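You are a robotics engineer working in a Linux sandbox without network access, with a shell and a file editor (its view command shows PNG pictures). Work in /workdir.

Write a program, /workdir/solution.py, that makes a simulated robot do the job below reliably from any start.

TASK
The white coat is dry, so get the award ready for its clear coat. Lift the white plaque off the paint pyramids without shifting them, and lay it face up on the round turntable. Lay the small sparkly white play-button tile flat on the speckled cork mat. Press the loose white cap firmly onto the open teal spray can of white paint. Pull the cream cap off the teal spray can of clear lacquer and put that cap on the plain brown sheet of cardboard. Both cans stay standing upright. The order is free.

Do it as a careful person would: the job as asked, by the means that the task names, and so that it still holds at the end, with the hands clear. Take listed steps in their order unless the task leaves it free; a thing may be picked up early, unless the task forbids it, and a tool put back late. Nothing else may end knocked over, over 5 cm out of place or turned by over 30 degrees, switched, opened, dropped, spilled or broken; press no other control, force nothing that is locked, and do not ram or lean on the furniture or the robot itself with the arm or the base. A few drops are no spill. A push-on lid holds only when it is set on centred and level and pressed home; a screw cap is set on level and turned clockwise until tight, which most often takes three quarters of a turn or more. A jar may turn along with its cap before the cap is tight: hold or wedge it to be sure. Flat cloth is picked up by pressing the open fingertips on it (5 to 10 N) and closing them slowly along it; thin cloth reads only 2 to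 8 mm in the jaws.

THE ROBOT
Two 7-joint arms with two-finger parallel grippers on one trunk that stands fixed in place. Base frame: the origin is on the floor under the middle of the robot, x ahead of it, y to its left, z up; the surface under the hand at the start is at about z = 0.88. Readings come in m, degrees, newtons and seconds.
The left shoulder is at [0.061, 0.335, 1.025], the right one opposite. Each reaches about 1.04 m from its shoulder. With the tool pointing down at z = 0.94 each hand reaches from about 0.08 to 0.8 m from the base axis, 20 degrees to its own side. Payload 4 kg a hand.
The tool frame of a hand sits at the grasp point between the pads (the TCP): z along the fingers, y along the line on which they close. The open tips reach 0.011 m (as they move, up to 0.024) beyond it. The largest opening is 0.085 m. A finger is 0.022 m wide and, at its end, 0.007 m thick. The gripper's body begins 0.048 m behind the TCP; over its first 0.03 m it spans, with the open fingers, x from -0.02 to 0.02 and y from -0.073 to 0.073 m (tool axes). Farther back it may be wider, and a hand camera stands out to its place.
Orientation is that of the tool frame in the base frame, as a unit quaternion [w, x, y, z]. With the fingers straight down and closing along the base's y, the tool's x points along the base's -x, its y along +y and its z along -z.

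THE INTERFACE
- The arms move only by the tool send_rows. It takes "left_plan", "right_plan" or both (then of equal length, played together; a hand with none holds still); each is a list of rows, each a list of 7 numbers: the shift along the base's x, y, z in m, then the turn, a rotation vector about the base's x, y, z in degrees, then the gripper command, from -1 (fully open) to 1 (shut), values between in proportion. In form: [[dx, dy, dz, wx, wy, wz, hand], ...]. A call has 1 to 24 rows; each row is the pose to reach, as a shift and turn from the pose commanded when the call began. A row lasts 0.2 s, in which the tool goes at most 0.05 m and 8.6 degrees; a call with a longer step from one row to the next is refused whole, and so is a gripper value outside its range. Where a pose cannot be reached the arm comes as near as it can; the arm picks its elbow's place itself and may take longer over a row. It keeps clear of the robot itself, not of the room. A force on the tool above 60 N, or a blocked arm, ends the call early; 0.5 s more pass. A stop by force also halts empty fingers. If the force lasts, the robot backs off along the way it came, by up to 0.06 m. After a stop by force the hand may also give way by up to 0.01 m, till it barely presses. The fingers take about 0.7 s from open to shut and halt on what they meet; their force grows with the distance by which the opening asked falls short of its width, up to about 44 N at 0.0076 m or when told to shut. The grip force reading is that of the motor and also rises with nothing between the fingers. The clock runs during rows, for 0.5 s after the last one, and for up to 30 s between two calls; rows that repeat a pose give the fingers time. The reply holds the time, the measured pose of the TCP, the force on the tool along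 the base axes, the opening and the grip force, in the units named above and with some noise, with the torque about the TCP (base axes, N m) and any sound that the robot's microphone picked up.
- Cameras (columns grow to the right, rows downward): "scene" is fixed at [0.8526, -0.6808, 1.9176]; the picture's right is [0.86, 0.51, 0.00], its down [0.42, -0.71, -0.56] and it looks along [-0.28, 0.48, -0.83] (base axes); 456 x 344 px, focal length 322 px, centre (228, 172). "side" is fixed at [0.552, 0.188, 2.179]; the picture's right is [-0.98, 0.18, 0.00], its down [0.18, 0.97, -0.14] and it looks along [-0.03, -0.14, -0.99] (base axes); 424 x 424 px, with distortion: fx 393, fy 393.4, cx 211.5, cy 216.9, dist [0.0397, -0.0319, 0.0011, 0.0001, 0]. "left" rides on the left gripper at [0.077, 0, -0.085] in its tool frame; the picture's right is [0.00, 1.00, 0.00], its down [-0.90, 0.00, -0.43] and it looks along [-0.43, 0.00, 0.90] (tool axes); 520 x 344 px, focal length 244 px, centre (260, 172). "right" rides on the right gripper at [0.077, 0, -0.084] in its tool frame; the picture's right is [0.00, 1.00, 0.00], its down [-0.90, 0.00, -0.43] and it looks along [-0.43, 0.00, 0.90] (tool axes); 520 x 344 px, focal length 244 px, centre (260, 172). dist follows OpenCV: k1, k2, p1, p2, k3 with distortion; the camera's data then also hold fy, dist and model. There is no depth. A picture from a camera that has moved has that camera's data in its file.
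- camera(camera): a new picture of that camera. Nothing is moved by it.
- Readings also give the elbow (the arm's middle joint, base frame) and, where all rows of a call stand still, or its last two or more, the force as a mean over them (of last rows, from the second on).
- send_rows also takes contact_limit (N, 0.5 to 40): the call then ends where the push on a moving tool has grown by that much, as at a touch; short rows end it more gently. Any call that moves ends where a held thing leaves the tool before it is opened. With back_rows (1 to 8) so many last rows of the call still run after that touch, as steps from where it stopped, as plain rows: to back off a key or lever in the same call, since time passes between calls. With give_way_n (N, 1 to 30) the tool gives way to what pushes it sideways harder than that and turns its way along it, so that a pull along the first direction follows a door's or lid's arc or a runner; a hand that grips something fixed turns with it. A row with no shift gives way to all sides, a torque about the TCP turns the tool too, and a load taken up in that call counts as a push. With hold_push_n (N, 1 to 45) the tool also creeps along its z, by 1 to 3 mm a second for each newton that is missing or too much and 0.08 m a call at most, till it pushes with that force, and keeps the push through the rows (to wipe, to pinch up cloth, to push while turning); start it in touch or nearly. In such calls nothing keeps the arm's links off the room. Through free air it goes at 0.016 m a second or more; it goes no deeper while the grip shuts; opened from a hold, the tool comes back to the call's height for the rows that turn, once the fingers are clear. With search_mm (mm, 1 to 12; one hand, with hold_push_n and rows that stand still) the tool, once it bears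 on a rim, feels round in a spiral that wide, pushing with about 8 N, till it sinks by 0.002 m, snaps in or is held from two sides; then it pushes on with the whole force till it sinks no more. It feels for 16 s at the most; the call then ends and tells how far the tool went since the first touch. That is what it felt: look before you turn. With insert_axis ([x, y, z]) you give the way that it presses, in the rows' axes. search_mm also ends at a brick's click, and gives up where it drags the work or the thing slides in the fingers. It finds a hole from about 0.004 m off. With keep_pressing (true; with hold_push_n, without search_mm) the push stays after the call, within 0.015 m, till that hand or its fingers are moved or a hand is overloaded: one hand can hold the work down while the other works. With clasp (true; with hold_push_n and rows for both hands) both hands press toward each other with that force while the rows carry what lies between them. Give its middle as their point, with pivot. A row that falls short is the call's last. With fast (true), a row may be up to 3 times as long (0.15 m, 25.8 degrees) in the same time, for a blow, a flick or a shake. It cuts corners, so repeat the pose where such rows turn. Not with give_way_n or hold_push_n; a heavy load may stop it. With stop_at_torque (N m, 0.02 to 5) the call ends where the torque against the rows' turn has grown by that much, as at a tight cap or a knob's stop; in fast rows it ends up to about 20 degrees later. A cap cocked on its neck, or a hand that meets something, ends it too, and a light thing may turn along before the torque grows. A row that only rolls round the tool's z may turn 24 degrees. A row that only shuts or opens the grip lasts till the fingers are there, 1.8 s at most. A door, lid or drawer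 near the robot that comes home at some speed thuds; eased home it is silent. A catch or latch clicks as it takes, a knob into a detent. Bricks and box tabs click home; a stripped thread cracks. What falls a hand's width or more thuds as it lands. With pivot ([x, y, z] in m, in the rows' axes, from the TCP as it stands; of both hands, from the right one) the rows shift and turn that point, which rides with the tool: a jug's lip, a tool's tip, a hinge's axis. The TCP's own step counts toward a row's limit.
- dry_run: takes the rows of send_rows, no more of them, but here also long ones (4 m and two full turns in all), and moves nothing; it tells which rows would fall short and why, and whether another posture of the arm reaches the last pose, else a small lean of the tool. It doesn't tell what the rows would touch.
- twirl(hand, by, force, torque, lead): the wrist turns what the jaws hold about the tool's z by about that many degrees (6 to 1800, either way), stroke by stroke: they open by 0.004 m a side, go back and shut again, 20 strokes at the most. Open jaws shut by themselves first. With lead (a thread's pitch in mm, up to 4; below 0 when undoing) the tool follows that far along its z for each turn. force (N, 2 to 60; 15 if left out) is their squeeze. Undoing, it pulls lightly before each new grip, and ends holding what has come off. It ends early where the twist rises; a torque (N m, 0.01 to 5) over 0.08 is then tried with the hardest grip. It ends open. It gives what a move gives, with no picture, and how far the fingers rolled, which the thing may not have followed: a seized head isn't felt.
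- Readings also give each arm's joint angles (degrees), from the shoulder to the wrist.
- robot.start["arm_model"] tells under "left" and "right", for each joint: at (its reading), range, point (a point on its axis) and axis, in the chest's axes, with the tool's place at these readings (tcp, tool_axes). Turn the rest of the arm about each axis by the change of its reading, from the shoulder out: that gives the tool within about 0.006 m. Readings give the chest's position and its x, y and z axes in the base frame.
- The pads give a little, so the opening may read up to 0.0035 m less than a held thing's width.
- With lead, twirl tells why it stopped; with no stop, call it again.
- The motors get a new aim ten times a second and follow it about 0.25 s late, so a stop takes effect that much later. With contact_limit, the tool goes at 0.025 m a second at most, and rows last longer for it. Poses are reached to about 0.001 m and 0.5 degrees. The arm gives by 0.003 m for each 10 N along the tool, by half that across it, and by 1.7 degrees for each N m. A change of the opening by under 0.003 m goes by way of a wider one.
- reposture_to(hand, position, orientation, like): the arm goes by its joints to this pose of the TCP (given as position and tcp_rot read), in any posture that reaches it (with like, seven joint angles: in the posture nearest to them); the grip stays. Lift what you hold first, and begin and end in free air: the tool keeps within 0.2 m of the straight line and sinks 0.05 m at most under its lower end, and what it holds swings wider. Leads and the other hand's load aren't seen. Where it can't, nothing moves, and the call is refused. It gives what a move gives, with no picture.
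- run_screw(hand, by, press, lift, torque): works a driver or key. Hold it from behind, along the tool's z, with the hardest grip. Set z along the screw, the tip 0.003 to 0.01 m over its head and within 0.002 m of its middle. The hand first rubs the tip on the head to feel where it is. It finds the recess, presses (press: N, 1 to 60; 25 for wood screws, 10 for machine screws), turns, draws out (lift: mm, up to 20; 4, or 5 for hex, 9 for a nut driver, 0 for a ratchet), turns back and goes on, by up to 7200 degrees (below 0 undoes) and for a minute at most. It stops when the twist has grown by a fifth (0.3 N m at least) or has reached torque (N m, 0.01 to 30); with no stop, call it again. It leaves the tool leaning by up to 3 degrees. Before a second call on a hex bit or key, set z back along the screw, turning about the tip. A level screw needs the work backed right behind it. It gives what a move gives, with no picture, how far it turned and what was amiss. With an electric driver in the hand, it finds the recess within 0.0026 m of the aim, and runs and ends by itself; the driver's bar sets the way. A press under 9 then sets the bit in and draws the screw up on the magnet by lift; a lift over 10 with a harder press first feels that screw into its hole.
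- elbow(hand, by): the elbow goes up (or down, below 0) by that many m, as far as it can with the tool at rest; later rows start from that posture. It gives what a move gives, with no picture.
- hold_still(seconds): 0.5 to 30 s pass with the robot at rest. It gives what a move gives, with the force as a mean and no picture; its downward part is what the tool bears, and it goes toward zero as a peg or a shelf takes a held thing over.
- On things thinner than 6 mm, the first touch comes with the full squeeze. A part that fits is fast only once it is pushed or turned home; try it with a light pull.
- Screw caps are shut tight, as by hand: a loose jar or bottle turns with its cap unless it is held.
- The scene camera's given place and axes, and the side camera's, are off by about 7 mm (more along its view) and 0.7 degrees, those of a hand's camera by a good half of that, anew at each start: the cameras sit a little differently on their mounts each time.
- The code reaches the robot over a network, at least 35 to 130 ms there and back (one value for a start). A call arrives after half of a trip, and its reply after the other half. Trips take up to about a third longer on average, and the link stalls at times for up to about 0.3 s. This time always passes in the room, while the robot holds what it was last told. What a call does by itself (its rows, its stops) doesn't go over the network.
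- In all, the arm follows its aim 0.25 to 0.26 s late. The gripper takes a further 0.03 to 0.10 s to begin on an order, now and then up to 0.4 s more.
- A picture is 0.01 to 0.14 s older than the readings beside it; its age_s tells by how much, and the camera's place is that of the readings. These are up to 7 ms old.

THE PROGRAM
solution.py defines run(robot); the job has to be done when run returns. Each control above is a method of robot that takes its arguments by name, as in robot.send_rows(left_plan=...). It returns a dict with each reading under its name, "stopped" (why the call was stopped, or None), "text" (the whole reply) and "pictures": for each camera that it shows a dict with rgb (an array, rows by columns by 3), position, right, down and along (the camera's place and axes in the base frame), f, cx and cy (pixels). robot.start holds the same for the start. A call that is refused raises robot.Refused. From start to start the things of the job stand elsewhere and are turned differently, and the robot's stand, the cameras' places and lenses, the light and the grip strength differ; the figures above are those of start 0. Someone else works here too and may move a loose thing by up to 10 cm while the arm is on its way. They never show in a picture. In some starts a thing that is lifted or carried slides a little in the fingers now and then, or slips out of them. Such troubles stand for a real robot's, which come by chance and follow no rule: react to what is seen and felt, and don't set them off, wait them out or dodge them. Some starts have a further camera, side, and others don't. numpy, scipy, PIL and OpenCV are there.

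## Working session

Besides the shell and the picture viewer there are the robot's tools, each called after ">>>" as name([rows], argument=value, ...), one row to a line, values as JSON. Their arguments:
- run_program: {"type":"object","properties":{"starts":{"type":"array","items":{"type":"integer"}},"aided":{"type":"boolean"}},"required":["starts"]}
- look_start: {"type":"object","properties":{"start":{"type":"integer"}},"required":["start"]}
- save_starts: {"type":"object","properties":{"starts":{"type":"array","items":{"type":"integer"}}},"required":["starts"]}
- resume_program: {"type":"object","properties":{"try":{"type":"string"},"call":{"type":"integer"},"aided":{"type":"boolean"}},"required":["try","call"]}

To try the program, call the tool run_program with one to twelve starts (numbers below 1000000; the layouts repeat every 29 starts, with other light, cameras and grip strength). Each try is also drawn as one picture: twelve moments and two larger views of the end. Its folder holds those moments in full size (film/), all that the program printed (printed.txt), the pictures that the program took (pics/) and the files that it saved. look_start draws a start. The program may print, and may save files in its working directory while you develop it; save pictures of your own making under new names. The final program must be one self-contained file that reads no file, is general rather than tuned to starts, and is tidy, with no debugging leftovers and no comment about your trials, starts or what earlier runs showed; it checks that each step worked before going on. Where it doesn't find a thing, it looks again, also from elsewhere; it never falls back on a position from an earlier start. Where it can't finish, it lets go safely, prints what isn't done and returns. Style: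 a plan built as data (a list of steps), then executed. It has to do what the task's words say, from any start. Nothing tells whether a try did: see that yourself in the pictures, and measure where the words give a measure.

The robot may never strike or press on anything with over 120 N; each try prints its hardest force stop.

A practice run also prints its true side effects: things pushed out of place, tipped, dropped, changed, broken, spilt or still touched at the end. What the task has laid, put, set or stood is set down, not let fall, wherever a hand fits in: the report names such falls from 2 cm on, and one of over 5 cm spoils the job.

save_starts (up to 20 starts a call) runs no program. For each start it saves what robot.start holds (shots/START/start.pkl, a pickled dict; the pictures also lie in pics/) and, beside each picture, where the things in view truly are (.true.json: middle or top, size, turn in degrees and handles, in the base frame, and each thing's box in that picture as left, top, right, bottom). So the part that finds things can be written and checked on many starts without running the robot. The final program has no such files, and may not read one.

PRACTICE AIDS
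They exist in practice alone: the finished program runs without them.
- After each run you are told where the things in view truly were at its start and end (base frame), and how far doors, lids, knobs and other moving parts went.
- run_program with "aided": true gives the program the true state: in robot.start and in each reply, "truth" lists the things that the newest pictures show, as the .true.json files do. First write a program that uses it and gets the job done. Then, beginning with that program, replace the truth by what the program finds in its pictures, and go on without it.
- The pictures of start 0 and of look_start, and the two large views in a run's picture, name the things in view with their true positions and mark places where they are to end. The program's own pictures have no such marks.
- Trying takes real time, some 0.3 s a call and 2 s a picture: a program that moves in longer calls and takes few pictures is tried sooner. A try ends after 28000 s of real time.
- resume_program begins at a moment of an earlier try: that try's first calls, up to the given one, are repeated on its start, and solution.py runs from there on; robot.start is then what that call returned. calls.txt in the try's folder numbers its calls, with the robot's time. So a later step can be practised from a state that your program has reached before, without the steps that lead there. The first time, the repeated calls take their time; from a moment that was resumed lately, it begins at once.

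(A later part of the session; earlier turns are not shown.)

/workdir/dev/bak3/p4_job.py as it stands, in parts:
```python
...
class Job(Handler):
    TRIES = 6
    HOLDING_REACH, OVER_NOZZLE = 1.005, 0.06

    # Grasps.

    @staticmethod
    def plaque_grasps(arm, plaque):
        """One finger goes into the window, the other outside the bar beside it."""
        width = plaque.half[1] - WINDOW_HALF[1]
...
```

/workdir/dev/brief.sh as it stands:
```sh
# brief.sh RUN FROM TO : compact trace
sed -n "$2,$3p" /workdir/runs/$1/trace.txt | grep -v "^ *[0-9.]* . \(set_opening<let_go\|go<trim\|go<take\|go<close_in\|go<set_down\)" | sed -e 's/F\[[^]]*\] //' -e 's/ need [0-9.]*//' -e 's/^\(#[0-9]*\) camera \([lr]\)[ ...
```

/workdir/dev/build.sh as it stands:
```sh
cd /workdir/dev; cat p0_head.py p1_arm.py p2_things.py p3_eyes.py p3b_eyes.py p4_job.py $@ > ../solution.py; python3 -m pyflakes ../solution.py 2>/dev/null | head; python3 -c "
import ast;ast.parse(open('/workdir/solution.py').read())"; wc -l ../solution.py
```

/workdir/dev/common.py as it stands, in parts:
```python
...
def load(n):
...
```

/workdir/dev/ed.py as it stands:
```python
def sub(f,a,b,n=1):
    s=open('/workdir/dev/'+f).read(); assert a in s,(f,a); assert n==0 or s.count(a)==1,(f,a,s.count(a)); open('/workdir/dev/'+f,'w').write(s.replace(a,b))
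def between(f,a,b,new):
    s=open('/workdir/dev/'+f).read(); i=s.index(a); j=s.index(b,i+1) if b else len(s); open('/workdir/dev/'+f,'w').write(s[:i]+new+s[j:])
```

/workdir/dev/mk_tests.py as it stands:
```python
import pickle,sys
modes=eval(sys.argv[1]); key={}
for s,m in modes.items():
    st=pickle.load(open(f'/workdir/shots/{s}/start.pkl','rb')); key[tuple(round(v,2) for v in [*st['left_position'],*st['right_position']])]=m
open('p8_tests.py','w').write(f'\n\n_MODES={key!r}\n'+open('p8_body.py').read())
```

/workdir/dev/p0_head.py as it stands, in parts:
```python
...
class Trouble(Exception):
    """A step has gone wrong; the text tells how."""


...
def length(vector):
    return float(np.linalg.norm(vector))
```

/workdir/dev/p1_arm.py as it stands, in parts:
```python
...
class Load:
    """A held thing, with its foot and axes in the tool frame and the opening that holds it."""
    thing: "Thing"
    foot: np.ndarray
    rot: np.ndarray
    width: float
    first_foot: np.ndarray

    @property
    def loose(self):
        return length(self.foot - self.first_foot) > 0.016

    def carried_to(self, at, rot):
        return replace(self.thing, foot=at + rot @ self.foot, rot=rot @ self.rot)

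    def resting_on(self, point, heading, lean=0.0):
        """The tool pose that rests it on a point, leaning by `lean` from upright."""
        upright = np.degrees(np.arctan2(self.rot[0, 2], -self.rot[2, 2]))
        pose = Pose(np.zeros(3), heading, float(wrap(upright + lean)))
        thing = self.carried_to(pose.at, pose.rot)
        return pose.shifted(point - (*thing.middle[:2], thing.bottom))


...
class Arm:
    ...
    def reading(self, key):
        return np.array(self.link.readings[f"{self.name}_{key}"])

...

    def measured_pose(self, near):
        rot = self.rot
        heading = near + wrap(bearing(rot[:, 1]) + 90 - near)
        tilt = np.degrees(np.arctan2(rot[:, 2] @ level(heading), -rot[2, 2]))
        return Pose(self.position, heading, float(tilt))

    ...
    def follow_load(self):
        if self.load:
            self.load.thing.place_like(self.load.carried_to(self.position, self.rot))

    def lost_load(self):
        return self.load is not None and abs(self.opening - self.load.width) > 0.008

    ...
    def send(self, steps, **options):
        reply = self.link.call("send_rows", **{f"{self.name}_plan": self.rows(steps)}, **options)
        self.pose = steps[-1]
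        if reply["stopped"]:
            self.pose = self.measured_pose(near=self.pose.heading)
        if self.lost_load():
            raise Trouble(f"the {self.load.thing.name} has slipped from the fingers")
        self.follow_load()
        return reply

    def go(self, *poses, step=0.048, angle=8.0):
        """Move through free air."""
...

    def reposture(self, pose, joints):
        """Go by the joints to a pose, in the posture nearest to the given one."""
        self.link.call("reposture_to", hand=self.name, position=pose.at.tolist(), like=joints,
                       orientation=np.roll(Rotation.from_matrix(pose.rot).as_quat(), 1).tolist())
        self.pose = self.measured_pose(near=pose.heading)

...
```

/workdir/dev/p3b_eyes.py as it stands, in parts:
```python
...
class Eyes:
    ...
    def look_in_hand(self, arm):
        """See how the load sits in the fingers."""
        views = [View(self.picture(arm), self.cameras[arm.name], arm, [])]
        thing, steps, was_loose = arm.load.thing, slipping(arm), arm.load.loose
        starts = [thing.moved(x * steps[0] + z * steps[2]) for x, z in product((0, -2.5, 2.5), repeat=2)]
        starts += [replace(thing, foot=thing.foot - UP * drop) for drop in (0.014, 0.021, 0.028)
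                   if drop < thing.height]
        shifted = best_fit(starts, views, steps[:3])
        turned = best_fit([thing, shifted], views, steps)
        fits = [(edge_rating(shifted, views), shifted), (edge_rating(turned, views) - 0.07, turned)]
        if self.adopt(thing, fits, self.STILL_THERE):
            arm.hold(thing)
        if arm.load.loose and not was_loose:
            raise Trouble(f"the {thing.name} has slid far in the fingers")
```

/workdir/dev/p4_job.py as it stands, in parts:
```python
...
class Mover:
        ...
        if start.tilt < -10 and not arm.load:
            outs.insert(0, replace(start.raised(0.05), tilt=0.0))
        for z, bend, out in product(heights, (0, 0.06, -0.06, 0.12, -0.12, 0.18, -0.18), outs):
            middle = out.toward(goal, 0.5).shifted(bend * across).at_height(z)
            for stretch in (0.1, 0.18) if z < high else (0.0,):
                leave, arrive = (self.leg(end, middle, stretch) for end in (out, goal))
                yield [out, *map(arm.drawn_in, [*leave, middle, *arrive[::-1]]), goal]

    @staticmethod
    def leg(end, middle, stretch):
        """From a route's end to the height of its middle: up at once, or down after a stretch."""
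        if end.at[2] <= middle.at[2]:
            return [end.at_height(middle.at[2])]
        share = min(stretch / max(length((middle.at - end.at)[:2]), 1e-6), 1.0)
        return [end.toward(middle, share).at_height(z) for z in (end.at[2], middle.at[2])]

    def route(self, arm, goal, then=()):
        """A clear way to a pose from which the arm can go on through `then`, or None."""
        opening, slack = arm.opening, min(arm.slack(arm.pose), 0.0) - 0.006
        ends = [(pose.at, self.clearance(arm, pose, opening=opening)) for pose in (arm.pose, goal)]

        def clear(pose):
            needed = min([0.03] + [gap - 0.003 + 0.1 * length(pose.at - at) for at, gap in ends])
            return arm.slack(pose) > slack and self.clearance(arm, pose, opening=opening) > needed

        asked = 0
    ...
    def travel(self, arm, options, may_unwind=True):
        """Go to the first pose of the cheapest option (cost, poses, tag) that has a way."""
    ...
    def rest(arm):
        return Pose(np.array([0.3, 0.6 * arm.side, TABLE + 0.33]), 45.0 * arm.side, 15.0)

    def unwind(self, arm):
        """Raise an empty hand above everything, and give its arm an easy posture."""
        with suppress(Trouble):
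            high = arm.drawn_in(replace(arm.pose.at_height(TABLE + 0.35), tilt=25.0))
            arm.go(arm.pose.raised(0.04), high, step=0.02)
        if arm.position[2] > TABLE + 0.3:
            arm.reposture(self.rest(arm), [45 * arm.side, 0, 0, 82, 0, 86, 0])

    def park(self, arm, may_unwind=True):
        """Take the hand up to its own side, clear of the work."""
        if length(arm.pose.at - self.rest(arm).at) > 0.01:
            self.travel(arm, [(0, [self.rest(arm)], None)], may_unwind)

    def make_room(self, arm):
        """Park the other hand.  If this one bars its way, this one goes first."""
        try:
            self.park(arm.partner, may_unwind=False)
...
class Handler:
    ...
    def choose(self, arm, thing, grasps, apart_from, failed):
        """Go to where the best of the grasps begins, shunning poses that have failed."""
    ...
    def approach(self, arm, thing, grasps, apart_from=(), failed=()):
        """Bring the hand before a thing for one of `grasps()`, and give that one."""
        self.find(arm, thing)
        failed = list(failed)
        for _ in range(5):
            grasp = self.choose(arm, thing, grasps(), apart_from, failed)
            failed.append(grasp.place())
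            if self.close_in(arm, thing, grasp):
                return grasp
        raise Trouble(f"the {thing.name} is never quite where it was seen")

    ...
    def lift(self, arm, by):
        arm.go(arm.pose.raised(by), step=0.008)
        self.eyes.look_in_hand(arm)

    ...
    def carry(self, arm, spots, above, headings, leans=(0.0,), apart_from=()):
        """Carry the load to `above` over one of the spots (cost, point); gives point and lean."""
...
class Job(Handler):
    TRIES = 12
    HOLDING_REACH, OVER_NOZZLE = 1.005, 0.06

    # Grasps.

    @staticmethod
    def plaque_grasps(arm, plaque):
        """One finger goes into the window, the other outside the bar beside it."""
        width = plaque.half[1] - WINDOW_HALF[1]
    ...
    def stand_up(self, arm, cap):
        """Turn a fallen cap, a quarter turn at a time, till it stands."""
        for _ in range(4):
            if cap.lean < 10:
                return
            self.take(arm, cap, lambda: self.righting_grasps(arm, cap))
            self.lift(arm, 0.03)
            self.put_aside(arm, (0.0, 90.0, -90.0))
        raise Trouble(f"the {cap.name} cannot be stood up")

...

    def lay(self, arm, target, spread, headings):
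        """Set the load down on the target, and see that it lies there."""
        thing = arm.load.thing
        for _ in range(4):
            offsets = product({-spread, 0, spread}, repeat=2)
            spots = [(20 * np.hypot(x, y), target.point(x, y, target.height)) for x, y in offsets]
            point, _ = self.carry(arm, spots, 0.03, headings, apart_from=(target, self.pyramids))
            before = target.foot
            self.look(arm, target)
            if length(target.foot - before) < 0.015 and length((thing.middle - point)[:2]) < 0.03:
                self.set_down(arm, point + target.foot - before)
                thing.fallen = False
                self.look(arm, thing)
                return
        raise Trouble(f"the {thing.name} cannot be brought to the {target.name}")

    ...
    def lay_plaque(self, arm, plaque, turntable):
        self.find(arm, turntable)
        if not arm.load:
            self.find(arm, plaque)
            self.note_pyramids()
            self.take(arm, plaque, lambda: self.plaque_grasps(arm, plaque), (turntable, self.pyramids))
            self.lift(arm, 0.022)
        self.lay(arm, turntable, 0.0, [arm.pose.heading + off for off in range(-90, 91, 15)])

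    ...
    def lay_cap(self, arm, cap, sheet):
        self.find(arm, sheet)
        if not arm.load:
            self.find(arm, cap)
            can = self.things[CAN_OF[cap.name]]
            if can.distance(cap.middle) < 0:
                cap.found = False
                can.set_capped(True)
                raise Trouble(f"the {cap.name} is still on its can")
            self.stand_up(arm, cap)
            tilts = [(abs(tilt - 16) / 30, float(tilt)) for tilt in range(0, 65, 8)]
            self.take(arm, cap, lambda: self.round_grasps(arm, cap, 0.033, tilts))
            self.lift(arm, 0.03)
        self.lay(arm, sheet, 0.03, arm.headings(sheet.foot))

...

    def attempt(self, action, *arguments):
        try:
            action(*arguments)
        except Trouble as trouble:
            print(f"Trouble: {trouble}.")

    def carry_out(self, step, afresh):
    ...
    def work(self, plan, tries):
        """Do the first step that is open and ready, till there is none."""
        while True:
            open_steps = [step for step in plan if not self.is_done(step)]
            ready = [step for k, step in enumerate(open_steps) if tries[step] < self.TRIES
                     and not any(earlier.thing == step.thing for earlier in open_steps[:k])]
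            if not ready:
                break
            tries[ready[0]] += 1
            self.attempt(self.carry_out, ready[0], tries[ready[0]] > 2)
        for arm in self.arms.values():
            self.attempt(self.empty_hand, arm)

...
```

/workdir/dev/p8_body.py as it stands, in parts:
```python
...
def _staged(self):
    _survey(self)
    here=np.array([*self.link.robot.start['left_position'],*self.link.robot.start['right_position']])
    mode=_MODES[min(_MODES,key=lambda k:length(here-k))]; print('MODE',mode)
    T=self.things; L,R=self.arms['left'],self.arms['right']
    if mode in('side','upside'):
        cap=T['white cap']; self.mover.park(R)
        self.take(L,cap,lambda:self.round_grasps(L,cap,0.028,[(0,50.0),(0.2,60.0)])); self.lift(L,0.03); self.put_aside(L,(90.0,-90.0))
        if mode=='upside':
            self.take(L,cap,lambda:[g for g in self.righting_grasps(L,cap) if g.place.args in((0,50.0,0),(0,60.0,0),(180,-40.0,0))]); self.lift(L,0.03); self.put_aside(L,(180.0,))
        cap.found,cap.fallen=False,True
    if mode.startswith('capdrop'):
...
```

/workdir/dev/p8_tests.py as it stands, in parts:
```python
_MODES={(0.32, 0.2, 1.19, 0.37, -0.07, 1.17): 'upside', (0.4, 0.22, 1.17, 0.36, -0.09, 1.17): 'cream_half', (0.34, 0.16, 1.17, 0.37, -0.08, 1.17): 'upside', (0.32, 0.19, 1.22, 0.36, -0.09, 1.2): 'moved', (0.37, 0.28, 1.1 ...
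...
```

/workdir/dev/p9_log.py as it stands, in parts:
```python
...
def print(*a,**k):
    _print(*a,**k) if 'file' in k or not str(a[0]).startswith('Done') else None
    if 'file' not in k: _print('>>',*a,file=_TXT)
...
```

```bash
cd /workdir/dev; cat > e8.py <<'E'
from ed import *
sub('p0_head.py','''    """A step has gone wrong; the text tells how."""
''','''    """A step has gone wrong; the text tells how.  `weight` is how many tries it uses up."""
    weight = 1.0


class Slip(Trouble):
    """A held thing has slid or fallen, which is no reason to give up soon."""
    weight = 0.3
''')
sub('p1_arm.py','''        if self.lost_load():
            raise Trouble(f"the {self.load.thing.name} has slipped from the fingers")
        self.follow_load()
''','''        self.follow_load()
        if self.lost_load():
            raise Slip(f"the {self.load.thing.name} has slipped from the fingers")
''')
sub('p1_arm.py','''    def measured_pose(self, near):''','''    @property
    def wound_up(self):
        """Whether the first joint has wandered so far round that it may soon run out."""
        return abs(self.reading("joint angles")[0]) > 100

    def measured_pose(self, near):''')
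sub('p1_arm.py','''    def reposture(self, pose, joints):
        """Go by the joints to a pose, in the posture nearest to the given one."""
''','''    def reposture(self, pose):
        """Go by the joints to a pose, and take an easy posture there."""
        joints = [45 * self.side, 0, 0, 82, 0, 86, 0]
''')
sub('p3b_eyes.py','raise Trouble(f"the {thing.name} has slid far','raise Slip(f"the {thing.name} has slid far')
sub('p4_job.py','arm.reposture(self.rest(arm), [45 * arm.side, 0, 0, 82, 0, 86, 0])','arm.reposture(self.rest(arm))')
sub('p4_job.py','''            self.travel(arm, [(0, [self.rest(arm)], None)], may_unwind)
''','''            self.travel(arm, [(0, [self.rest(arm)], None)], may_unwind)
        if arm.wound_up and not arm.load:
            with suppress(Trouble):
                arm.reposture(self.rest(arm))
''')
sub('p4_job.py','''        for _ in range(5):
            grasp = self.choose(''','''        for _ in range(5):
            if arm.wound_up:
                self.mover.park(arm)
            grasp = self.choose(''')
sub('p4_job.py','TRIES = 12','TRIES = 6')
sub('p4_job.py','''    def attempt(self, action, *arguments):
        try:
            action(*arguments)
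        except Trouble as trouble:
            print(f"Trouble: {trouble}.")
''','''    @staticmethod
    def attempt(action, *arguments):
        """Do something that may go wrong; gives how many tries that has used up."""
        try:
            action(*arguments)
        except Trouble as trouble:
            print(f"Trouble: {trouble}.")
            return trouble.weight
        return 1.0
''')
sub('p4_job.py','''            tries[ready[0]] += 1
            self.attempt(self.carry_out, ready[0], tries[ready[0]] > 2)
''','''            tries[ready[0]] += self.attempt(self.carry_out, ready[0], tries[ready[0]] >= 2)
''')
sub('p4_job.py','''    def lay(self, arm, target, spread, headings):
        """Set the load down on the target, and see that it lies there."""''','''    def lay(self, arm, target, spread, above, headings):
        """Set the load down within `spread` of the target's middle, and see that it lies there."""''')
sub('p4_job.py','self.carry(arm, spots, 0.03, headings, apart_from=(target','self.carry(arm, spots, above, headings, apart_from=(target')
sub('p4_job.py','''            self.lift(arm, 0.03)
        self.lay(arm, mat, 0.03, [''','''            self.lift(arm, 0.014)
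        self.lay(arm, mat, 0.03, 0.012, [''')
sub('p4_job.py','self.lay(arm, turntable, 0.0, [','self.lay(arm, turntable, 0.0, 0.03, [')
sub('p4_job.py','self.lay(arm, sheet, 0.03, arm','self.lay(arm, sheet, 0.03, 0.03, arm')
E
python3 e8.py; python3 mk_tests.py "{1:'upside',13:'upside',22:'moved',24:'moved',19:'moved',18:'moved'}"; sh build.sh p8_tests.py p9_log.py; export OMP_NUM_THREADS=1 OPENBLAS_NUM_THREADS=1; (timeout 560 python3 t2.py 0 2 '01[02]_*' > o1.txt & timeout 560 python3 t2.py 1 2 '01[02]_*' > o2.txt; wait); cat o1.txt o2.txt | cut -c1-260
```

```text
1878 ../solution.py
010_start0 t 49 lacquer 1.6,-0.2 0 0.72 | white c 0.8,0.8 0 0.69 | turntab -0.3,-0.2 0 0.76 | plaque 0.7,0.5 0 0.66 | white c 0.7,0.6 0 0.72 | tile 0.5,0.6 -0 0.80 | mat 1.0,0.5 0 0.70 | cardboa -1.9,-0.7 -2 0.63 bag [0.161]
010_start10 t 46 lacquer -0.3,-0.4 0 0.71 | white c -0.5,-0.9 0 0.68 | turntab -1.2,-0.4 0 0.79 | plaque -0.6,0.0 -0 0.68 | white c -0.8,-0.7 0 0.70 | tile -0.8,-0.5 -1 0.80 | mat -0.1,-2.0 0 0.68 | cardboa -0.5,1.8 -2 0.72 bag [0.117]
010_start12 t 45 lacquer 1.8,0.2 0 0.71 | white c 2.3,1.1 0 0.66 | turntab 0.4,-0.3 0 0.75 | plaque 1.1,0.7 0 0.68 | white c 0.4,0.4 0 0.71 | tile 0.5,0.3 -0 0.82 | mat 0.3,0.4 0 0.71 | cardboa 2.1,-1.5 -2 0.66 bag [0.287]
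010_start2 t 35 lacquer 1.6,0.1 0 0.69 | white c 1.0,1.0 0 0.68 | turntab 0.1,-0.0 0 0.79 | plaque 0.3,0.8 0 0.70 | white c -0.5,0.2 0 0.72 | tile -0.1,0.3 0 0.78 | mat -0.5,0.7 0 0.65 | cardboa -0.9,2.0 -1 0.73 bag [0.112]
010_start4 t 43 lacquer 0.2,-0.9 0 0.69 | white c -0.5,0.9 0 0.66 | turntab -0.4,-0.2 0 0.80 | plaque 0.1,0.4 0 0.67 | white c -0.4,0.4 0 0.70 | tile -0.3,0.3 -0 0.81 | mat -1.0,-0.7 0 0.69 | cardboa -0.4,0.7 -2 0.61 bag [0.203]
010_start6 t 42 lacquer 0.4,-0.4 0 0.69 | white c 0.2,-0.4 0 0.68 | turntab -0.9,-0.3 0 0.80 | plaque -0.0,-0.1 0 0.68 | white c -0.1,-0.5 0 0.71 | tile -0.2,-0.2 -1 0.82 | mat -0.0,-0.8 -0 0.69 | cardboa 2.3,-1.1 -1 0.64 bag [0.232]
012_start1 t 40 lacquer 0.7,0.6 0 0.68 | white c -1.0,-0.6 0 0.61 | turntab -0.5,-0.1 0 0.77 | plaque -0.4,0.0 0 0.67 | white c -1.2,-0.7 0 0.69 | tile -1.0,-0.2 -1 0.82 | mat -1.2,-2.3 0 0.68 | cardboa 6.2,0.7 -0 0.44 bag [0.179]
012_start13 t 46 lacquer 0.2,-0.1 0 0.68 | white c -0.2,-1.2 0 0.66 | turntab -0.7,-0.4 0 0.77 | plaque -0.3,-0.8 0 0.66 | white c -0.6,-1.0 0 0.70 | tile -0.6,-0.6 -0 0.79 | mat -0.4,-2.8 0 0.69 | cardboa -1.3,0.8 -1 0.72 bag [0.141]
012_start24 t 46 lacquer -0.1,-0.8 0 0.70 | white c 0.4,1.1 0 0.67 | turntab -0.6,0.2 0 0.78 | plaque 0.1,0.5 0 0.70 | white c -0.1,0.6 0 0.70 | tile -0.2,0.6 0 0.79 | mat -1.2,0.9 0 0.70 | cardboa -0.6,1.1 -2 0.69 bag [0.07]
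010_start1 t 51 lacquer 0.5,0.8 0 0.67 | white c -1.0,-0.7 0 0.61 | turntab -0.6,-0.1 0 0.77 | plaque -0.4,0.0 0 0.67 | white c -1.1,-0.6 0 0.68 | tile -0.9,-0.1 -1 0.82 | mat -1.1,-2.4 0 0.68 | cardboa 6.0,1.1 -0 0.43 bag [0.176]
010_start11 t 47 lacquer 0.9,0.6 0 0.68 | white c -0.9,-0.4 0 0.66 | turntab -0.2,0.3 0 0.74 | plaque 0.0,0.2 0 0.67 | white c -0.6,-0.4 0 0.70 | tile -0.3,-0.2 0 0.80 | mat -0.6,-0.3 1 0.71 | cardboa 3.2,-2.9 -2 0.64 bag [0.204]
010_start13 t 44 lacquer 0.3,0.0 0 0.68 | white c -0.2,-1.2 0 0.66 | turntab -0.7,-0.3 0 0.77 | plaque -0.3,-0.7 0 0.66 | white c -0.6,-1.0 0 0.70 | tile -0.6,-0.6 -0 0.79 | mat -0.4,-2.8 0 0.69 | cardboa -1.3,0.9 -1 0.72 bag [0.141]
010_start3 t 36 lacquer 1.0,-0.3 0 0.67 | white c -0.9,0.6 0 0.68 | turntab -0.6,-0.7 0 0.77 | plaque -0.3,0.2 0 0.68 | white c -0.8,-0.1 0 0.72 | tile -0.7,0.3 0 0.75 | mat -1.0,-0.6 -0 0.68 | cardboa 2.9,0.1 -2 0.69 bag [0.124]
010_start5 t 42 lacquer 0.0,-0.1 0 0.69 | white c -1.2,-1.0 0 0.67 | turntab -1.0,-0.6 0 0.79 | plaque -0.5,-0.4 -0 0.67 | white c -0.7,-1.2 0 0.71 | tile -0.7,-0.8 -0 0.83 | mat -1.0,-2.1 0 0.71 | cardboa -1.2,-1.2 -2 0.64 bag [0.284]
010_start7 t 36 lacquer -1.0,0.2 0 0.68 | white c 0.4,1.2 0 0.69 | turntab -0.8,0.8 0 0.77 | plaque -0.1,0.9 -0 0.71 | white c -0.1,1.0 0 0.70 | tile -0.3,0.9 0 0.83 | mat 0.2,-0.3 1 0.69 | cardboa -1.9,4.5 -2 0.67 bag [0.176]
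012_start11 t 40 lacquer 1.0,0.5 0 0.68 | white c -1.0,-0.5 0 0.66 | turntab -0.1,0.3 0 0.74 | plaque 0.0,0.2 0 0.67 | white c -0.7,-0.3 0 0.69 | tile -0.3,-0.1 0 0.79 | mat -0.8,-1.3 1 0.69 | cardboa 3.1,-2.9 -2 0.64 bag [0.203]
012_start22 t 43 lacquer 1.7,-0.2 0 0.66 | white c -1.1,1.6 0 0.65 | turntab -0.5,0.1 0 0.76 | plaque -0.2,1.4 0 0.67 | white c -1.1,1.0 0 0.70 | tile -1.0,0.8 0 0.83 | mat -1.8,0.4 0 0.70 | cardboa 3.6,2.5 -1 0.63 bag [0.144]
012_start25 t 44 lacquer 0.6,-0.0 0 0.70 | white c -0.6,0.7 0 0.69 | turntab -0.8,-0.3 0 0.80 | plaque -0.3,0.3 0 0.67 | white c -1.0,0.0 0 0.69 | tile -0.9,-0.1 0 0.83 | mat -1.2,-0.3 0 0.69 | cardboa 1.1,0.8 -2 0.75 bag [0.186]
```

```bash
cd /workdir/dev; python3 - <<'E'
from ed import *
sub('p8_body.py',"mode=_MODES[min(_MODES,key=lambda k:length(here-k))]; print('MODE',mode)","key=min(_MODES,key=lambda k:length(here-k)); mode=_MODES[key] if length(here-key)<0.014 else 'none'; print('MODE',mode)")
E
python3 mk_tests.py "{1:'upside',13:'upside',22:'moved',24:'moved',19:'moved',18:'moved'}"; sh build.sh p8_tests.py p9_log.py
```

```text
1878 ../solution.py
```

>>> run_program(starts=[1,13,22,24,19,18,66,67,68,81,84,86], aided=true)

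```text
start 1: the simulator could not run this start; take another

start 13: the simulator could not run this start; take another

start 22: the simulator could not run this start; take another

start 24: the simulator could not run this start; take another

start 19: the simulator could not run this start; take another

start 18: the simulator could not run this start; take another

start 66: the simulator could not run this start; take another

start 67: the simulator could not run this start; take another

start 68: the simulator could not run this start; take another

start 81: the simulator could not run this start; take another

start 84: the simulator could not run this start; take another

start 86: the simulator could not run this start; take another
```

```bash
cd /workdir; ls -lat runs | head -8; ls -la runs/015* 2>/dev/null | head -20; df -h /workdir /tmp | cat; free -m; mkdir -p /tmp/chk && cd /tmp/chk && python3 -c "
import runpy; m=runpy.run_path('/workdir/solution.py'); print('loads', callable(m['run']))"; du -sh /workdir/runs
```

```text
total 232
drwxr-xr-x  4 agent agent 4096 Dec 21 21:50 014_start1
drwxr-xr-x 58 agent agent 4096 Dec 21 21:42 .
drwxr-xr-x  4 agent agent 4096 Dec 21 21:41 013_start22
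drwxr-xr-x  4 agent agent 4096 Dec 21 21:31 012_start13
drwxr-xr-x  4 agent agent 4096 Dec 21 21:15 012_start22
drwxr-xr-x  4 agent agent 4096 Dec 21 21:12 012_start11
drwxr-xr-x  4 agent agent 4096 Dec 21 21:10 012_start24
Filesystem      Size  Used Avail Use% Mounted on
/dev/vda        252G  3.2G   78G   4% /
/dev/vda        252G  3.2G   78G   4% /
               total        used        free      shared  buff/cache   available
Mem:            3987         355        3451          13         405        3632
Swap:              0           0           0
loads True
1.7G	/workdir/runs
```

>>> run_program(starts=[66], aided=true)

```text
start 66: the program ran to its end; ended at 320 s after 221 calls; force stops 0; side effects: none; picture: runs/016_start66/film.png
truly, at the start (base frame, m): painted plaque middle [0.589, -0.073, 0.936], turned -90.0 degrees; turntable top [0.46, -0.3, 0.909], turned -90.0 degrees; opal play button middle [0.349, 0.082, 0.883], turned 78.0 degrees; cork mat top [0.442, 0.577, 0.885], turned 77.0 degrees; white paint spray can middle [0.57, 0.199, 0.97], turned -74.0 degrees; lacquer spray can middle [0.784, -0.495, 0.97], turned 54.0 degrees; cardboard scrap middle [0.506, -0.534, 0.881], turned 98.0 degrees; white paint nozzle middle [0.57, 0.199, 1.072], slid to -0.0 (shut 0.0, open 0.003); spray can cap middle [0.44, 0.15, 0.905], turned -90.0 degrees; turntable plate middle [0.46, -0.3, 0.902], turned to 0.0 degrees (shut 0.0, open 360.0); paint pyramid middle [0.543, -0.135, 0.903], turned -79.0 degrees; paint pyramid middle [0.526, -0.03, 0.903], turned -91.0 degrees; paint pyramid middle [0.667, -0.134, 0.903], turned -82.0 degrees; paint pyramid middle [0.648, -0.02, 0.903], turned -52.0 degrees; used tape loop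 middle [0.621, -0.334, 0.888], turned -95.0 degrees
truly, at the end (base frame, m): painted plaque middle [0.458, -0.301, 0.918], turned -90.0 degrees; turntable top [0.46, -0.3, 0.909], turned -89.0 degrees; opal play button middle [0.44, 0.579, 0.888], turned 122.0 degrees; cork mat top [0.442, 0.577, 0.885], turned 77.0 degrees; white paint spray can middle [0.567, 0.2, 0.97], turned -71.0 degrees; lacquer spray can middle [0.786, -0.496, 0.97], turned 49.0 degrees; cardboard scrap middle [0.507, -0.534, 0.881], turned 98.0 degrees; cork mat middle [0.442, 0.577, 0.882], turned 79.0 degrees; spray can cap middle [0.507, -0.532, 0.906], turned 46.0 degrees
truly, parts that move: white paint nozzle slides from 0 (shut) to 3 (open) mm: -0 at the start, -0 to -0 on the way, -0 at the end; turntable plate turns from 0 (shut) to 360 (open) degrees: 0 at the start, 0 to 1.2 on the way, 1.1 at the end; lacquer nozzle slides from 0 (shut) to 3 (open) mm: -0 at the start, -0 to -0 on the way, -0 at the end
MODE none
STAGED
Trouble: the lacquer can has slid far in the fingers.
```

```bash
cd /workdir/dev; n=$(grep -n "slid far" ../runs/016_start66/trace.txt | cut -d: -f1); sh brief.sh 016_start66 $((n-14)) $((n+30)) 210
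```

```text
#34 r picture lacquer can
   = look OK [0.58] moved 0.7 lacquer can mid [0.7845, -0.4953, 0.983] yaw 0 lean 0.0 err 0.5,-0.3,13.0 truetilt 0
 170.7 R feel<take<shift_can<pull_cap_off n9 p[0.784, -0.4943, 0.9684] h18 t78 op0.0851 J[-21, 51, 14, 94, -123, 65, 143]  
 173.4 R set_opening<take<shift_can<pull_cap_off n2 p[0.7848, -0.4946, 0.9676] h17 t78 op0.0703 J[-21, 51, 14, 94, -123, 65, 143]  
 175.0 R set_opening<take<shift_can<pull_cap_off n2 p[0.7848, -0.4947, 0.9677] h17 t78 op0.0656 J[-21, 51, 14, 94, -123, 65, 143]  
 175.8 R go<lift<shift_can<pull_cap_off n1 p[0.785, -0.4958, 0.9726] h18 t78 op0.0656 J[-21, 50, 15, 94, -122, 64, 142]  
#35 r picture lacquer can [lacquer can [0.784, -0.495, 0.97]->[0.784, -0.496, 0.976] yaw 54.0 tilt 0] [cream cap [0.784, -0.495, 1.061]->[0.784, -0.496, 1.067] yaw 54.0 tilt 0]
   = look_in_hand OK [0.53 0.45] moved 2.3 lacquer can mid [0.7828, -0.4967, 0.9892] yaw 0 lean 0.3 err -1.2,-0.7,13.2 truetilt 0
 179.3 R go<travel<carry<shift_can n6 p[0.7112, -0.4081, 0.9817] h18 t78 op0.0656 J[-15, 42, 14, 116, -132, 69, 157]  
#36 r picture lacquer can [lacquer can [0.784, -0.496, 0.976]->[0.724, -0.404, 0.971] yaw 49.0 tilt 0] [cream cap [0.784, -0.496, 1.067]->[0.724, -0.404, 1.062] yaw 49.0 tilt 0]
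   = look_in_hand OK [0.57 0.53] moved 20.1 lacquer can mid [0.7229, -0.4049, 0.9846] yaw 0 lean 0.5 err -1.1,-0.9,13.6 truetilt 0
>> Trouble: the lacquer can has slid far in the fingers.
 183.3 R go<let_go<empty_hand n3 p[0.6737, -0.4191, 0.9837] h17 t78 op0.0852 J[-17, 40, 15, 121, -129, 73, 158]  
 184.2 R go<withdraw<let_go<empty_hand n2 p[0.618, -0.4369, 0.9935] h17 t78 op0.0852 J[-22, 37, 18, 128, -122, 78, 160]  
 189.5 R go<travel<park<pull_cap_off n17 p[0.301, -0.6008, 1.2096] h-45 t15 op0.0852 J[-59, -3, -8, 81, -2, 87, 5]  
 194.6 L go<travel<choose<approach n20 p[0.6167, -0.2231, 1.2113] h-58 t47 op0.0849 J[27, 41, -37, 40, 18, 56, 7]  
 195.9 L go<travel<choose<approach n3 p[0.6566, -0.2926, 1.1398] h-63 t50 op0.0849 J[32, 55, -38, 26, 18, 55, 17]  
#37 l picture lacquer can
   = look OK [0.63] moved 3.0 lacquer can mid [0.7239, -0.402, 0.9846] yaw 0 lean 0.5 err -0.1,2.0,14.6 truetilt 0
#38 l picture lacquer can
   = look OK [0.60] moved 1.8 lacquer can mid [0.7232, -0.4004, 0.9846] yaw 0 lean 0.5 err -0.8,3.6,14.6 truetilt 0
#39 l picture lacquer can
   = look OK [0.59] moved 0.9 lacquer can mid [0.7233, -0.4013, 0.9846] yaw 0 lean 0.5 err -0.7,2.7,14.6 truetilt 0
 206.0 L feel<take<pull_cap_off n9 p[0.7222, -0.4005, 0.9686] h-63 t77 op0.0849 J[28, 84, -68, 34, 37, 6, 32]  
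 208.7 L set_opening<take<pull_cap_off n2 p[0.7233, -0.4015, 0.9692] h-63 t77 op0.07 J[28, 84, -69, 33, 37, 6, 32]  
 210.2 L set_opening<take<pull_cap_off n2 p[0.7232, -0.4015, 0.9692] h-63 t77 op0.0657 J[28, 84, -69, 33, 37, 6, 32]  
 213.6 R go<travel<choose<approach n12 p[0.6914, -0.3613, 1.1564] h-51 t30 op0.0852 J[-1, 35, -27, 47, 43, 88, -66]  
#40 r picture lacquer can
   = look OK [0.57] moved 3.1 lacquer can mid [0.7245, -0.4042, 0.9846] yaw 0 lean 0.5 err 0.5,-0.2,14.6 truetilt 0
#41 r picture lacquer can
   = look OK [0.53] moved 0.2 lacquer can mid [0.7243, -0.4043, 0.9846] yaw 0 lean 0.5 err 0.3,-0.3,14.6 truetilt 0
 219.5 R feel<take<pull_cap_off n9 p[0.724, -0.4051, 1.0701] h-51 t30 op0.0852 J[-7, 39, -27, 55, 44, 76, -69]  
 221.4 R set_opening<take<pull_cap_off n2 p[0.7241, -0.405, 1.0698] h-51 t30 op0.0704 J[-7, 39, -27, 55, 44, 76, -69]  
```

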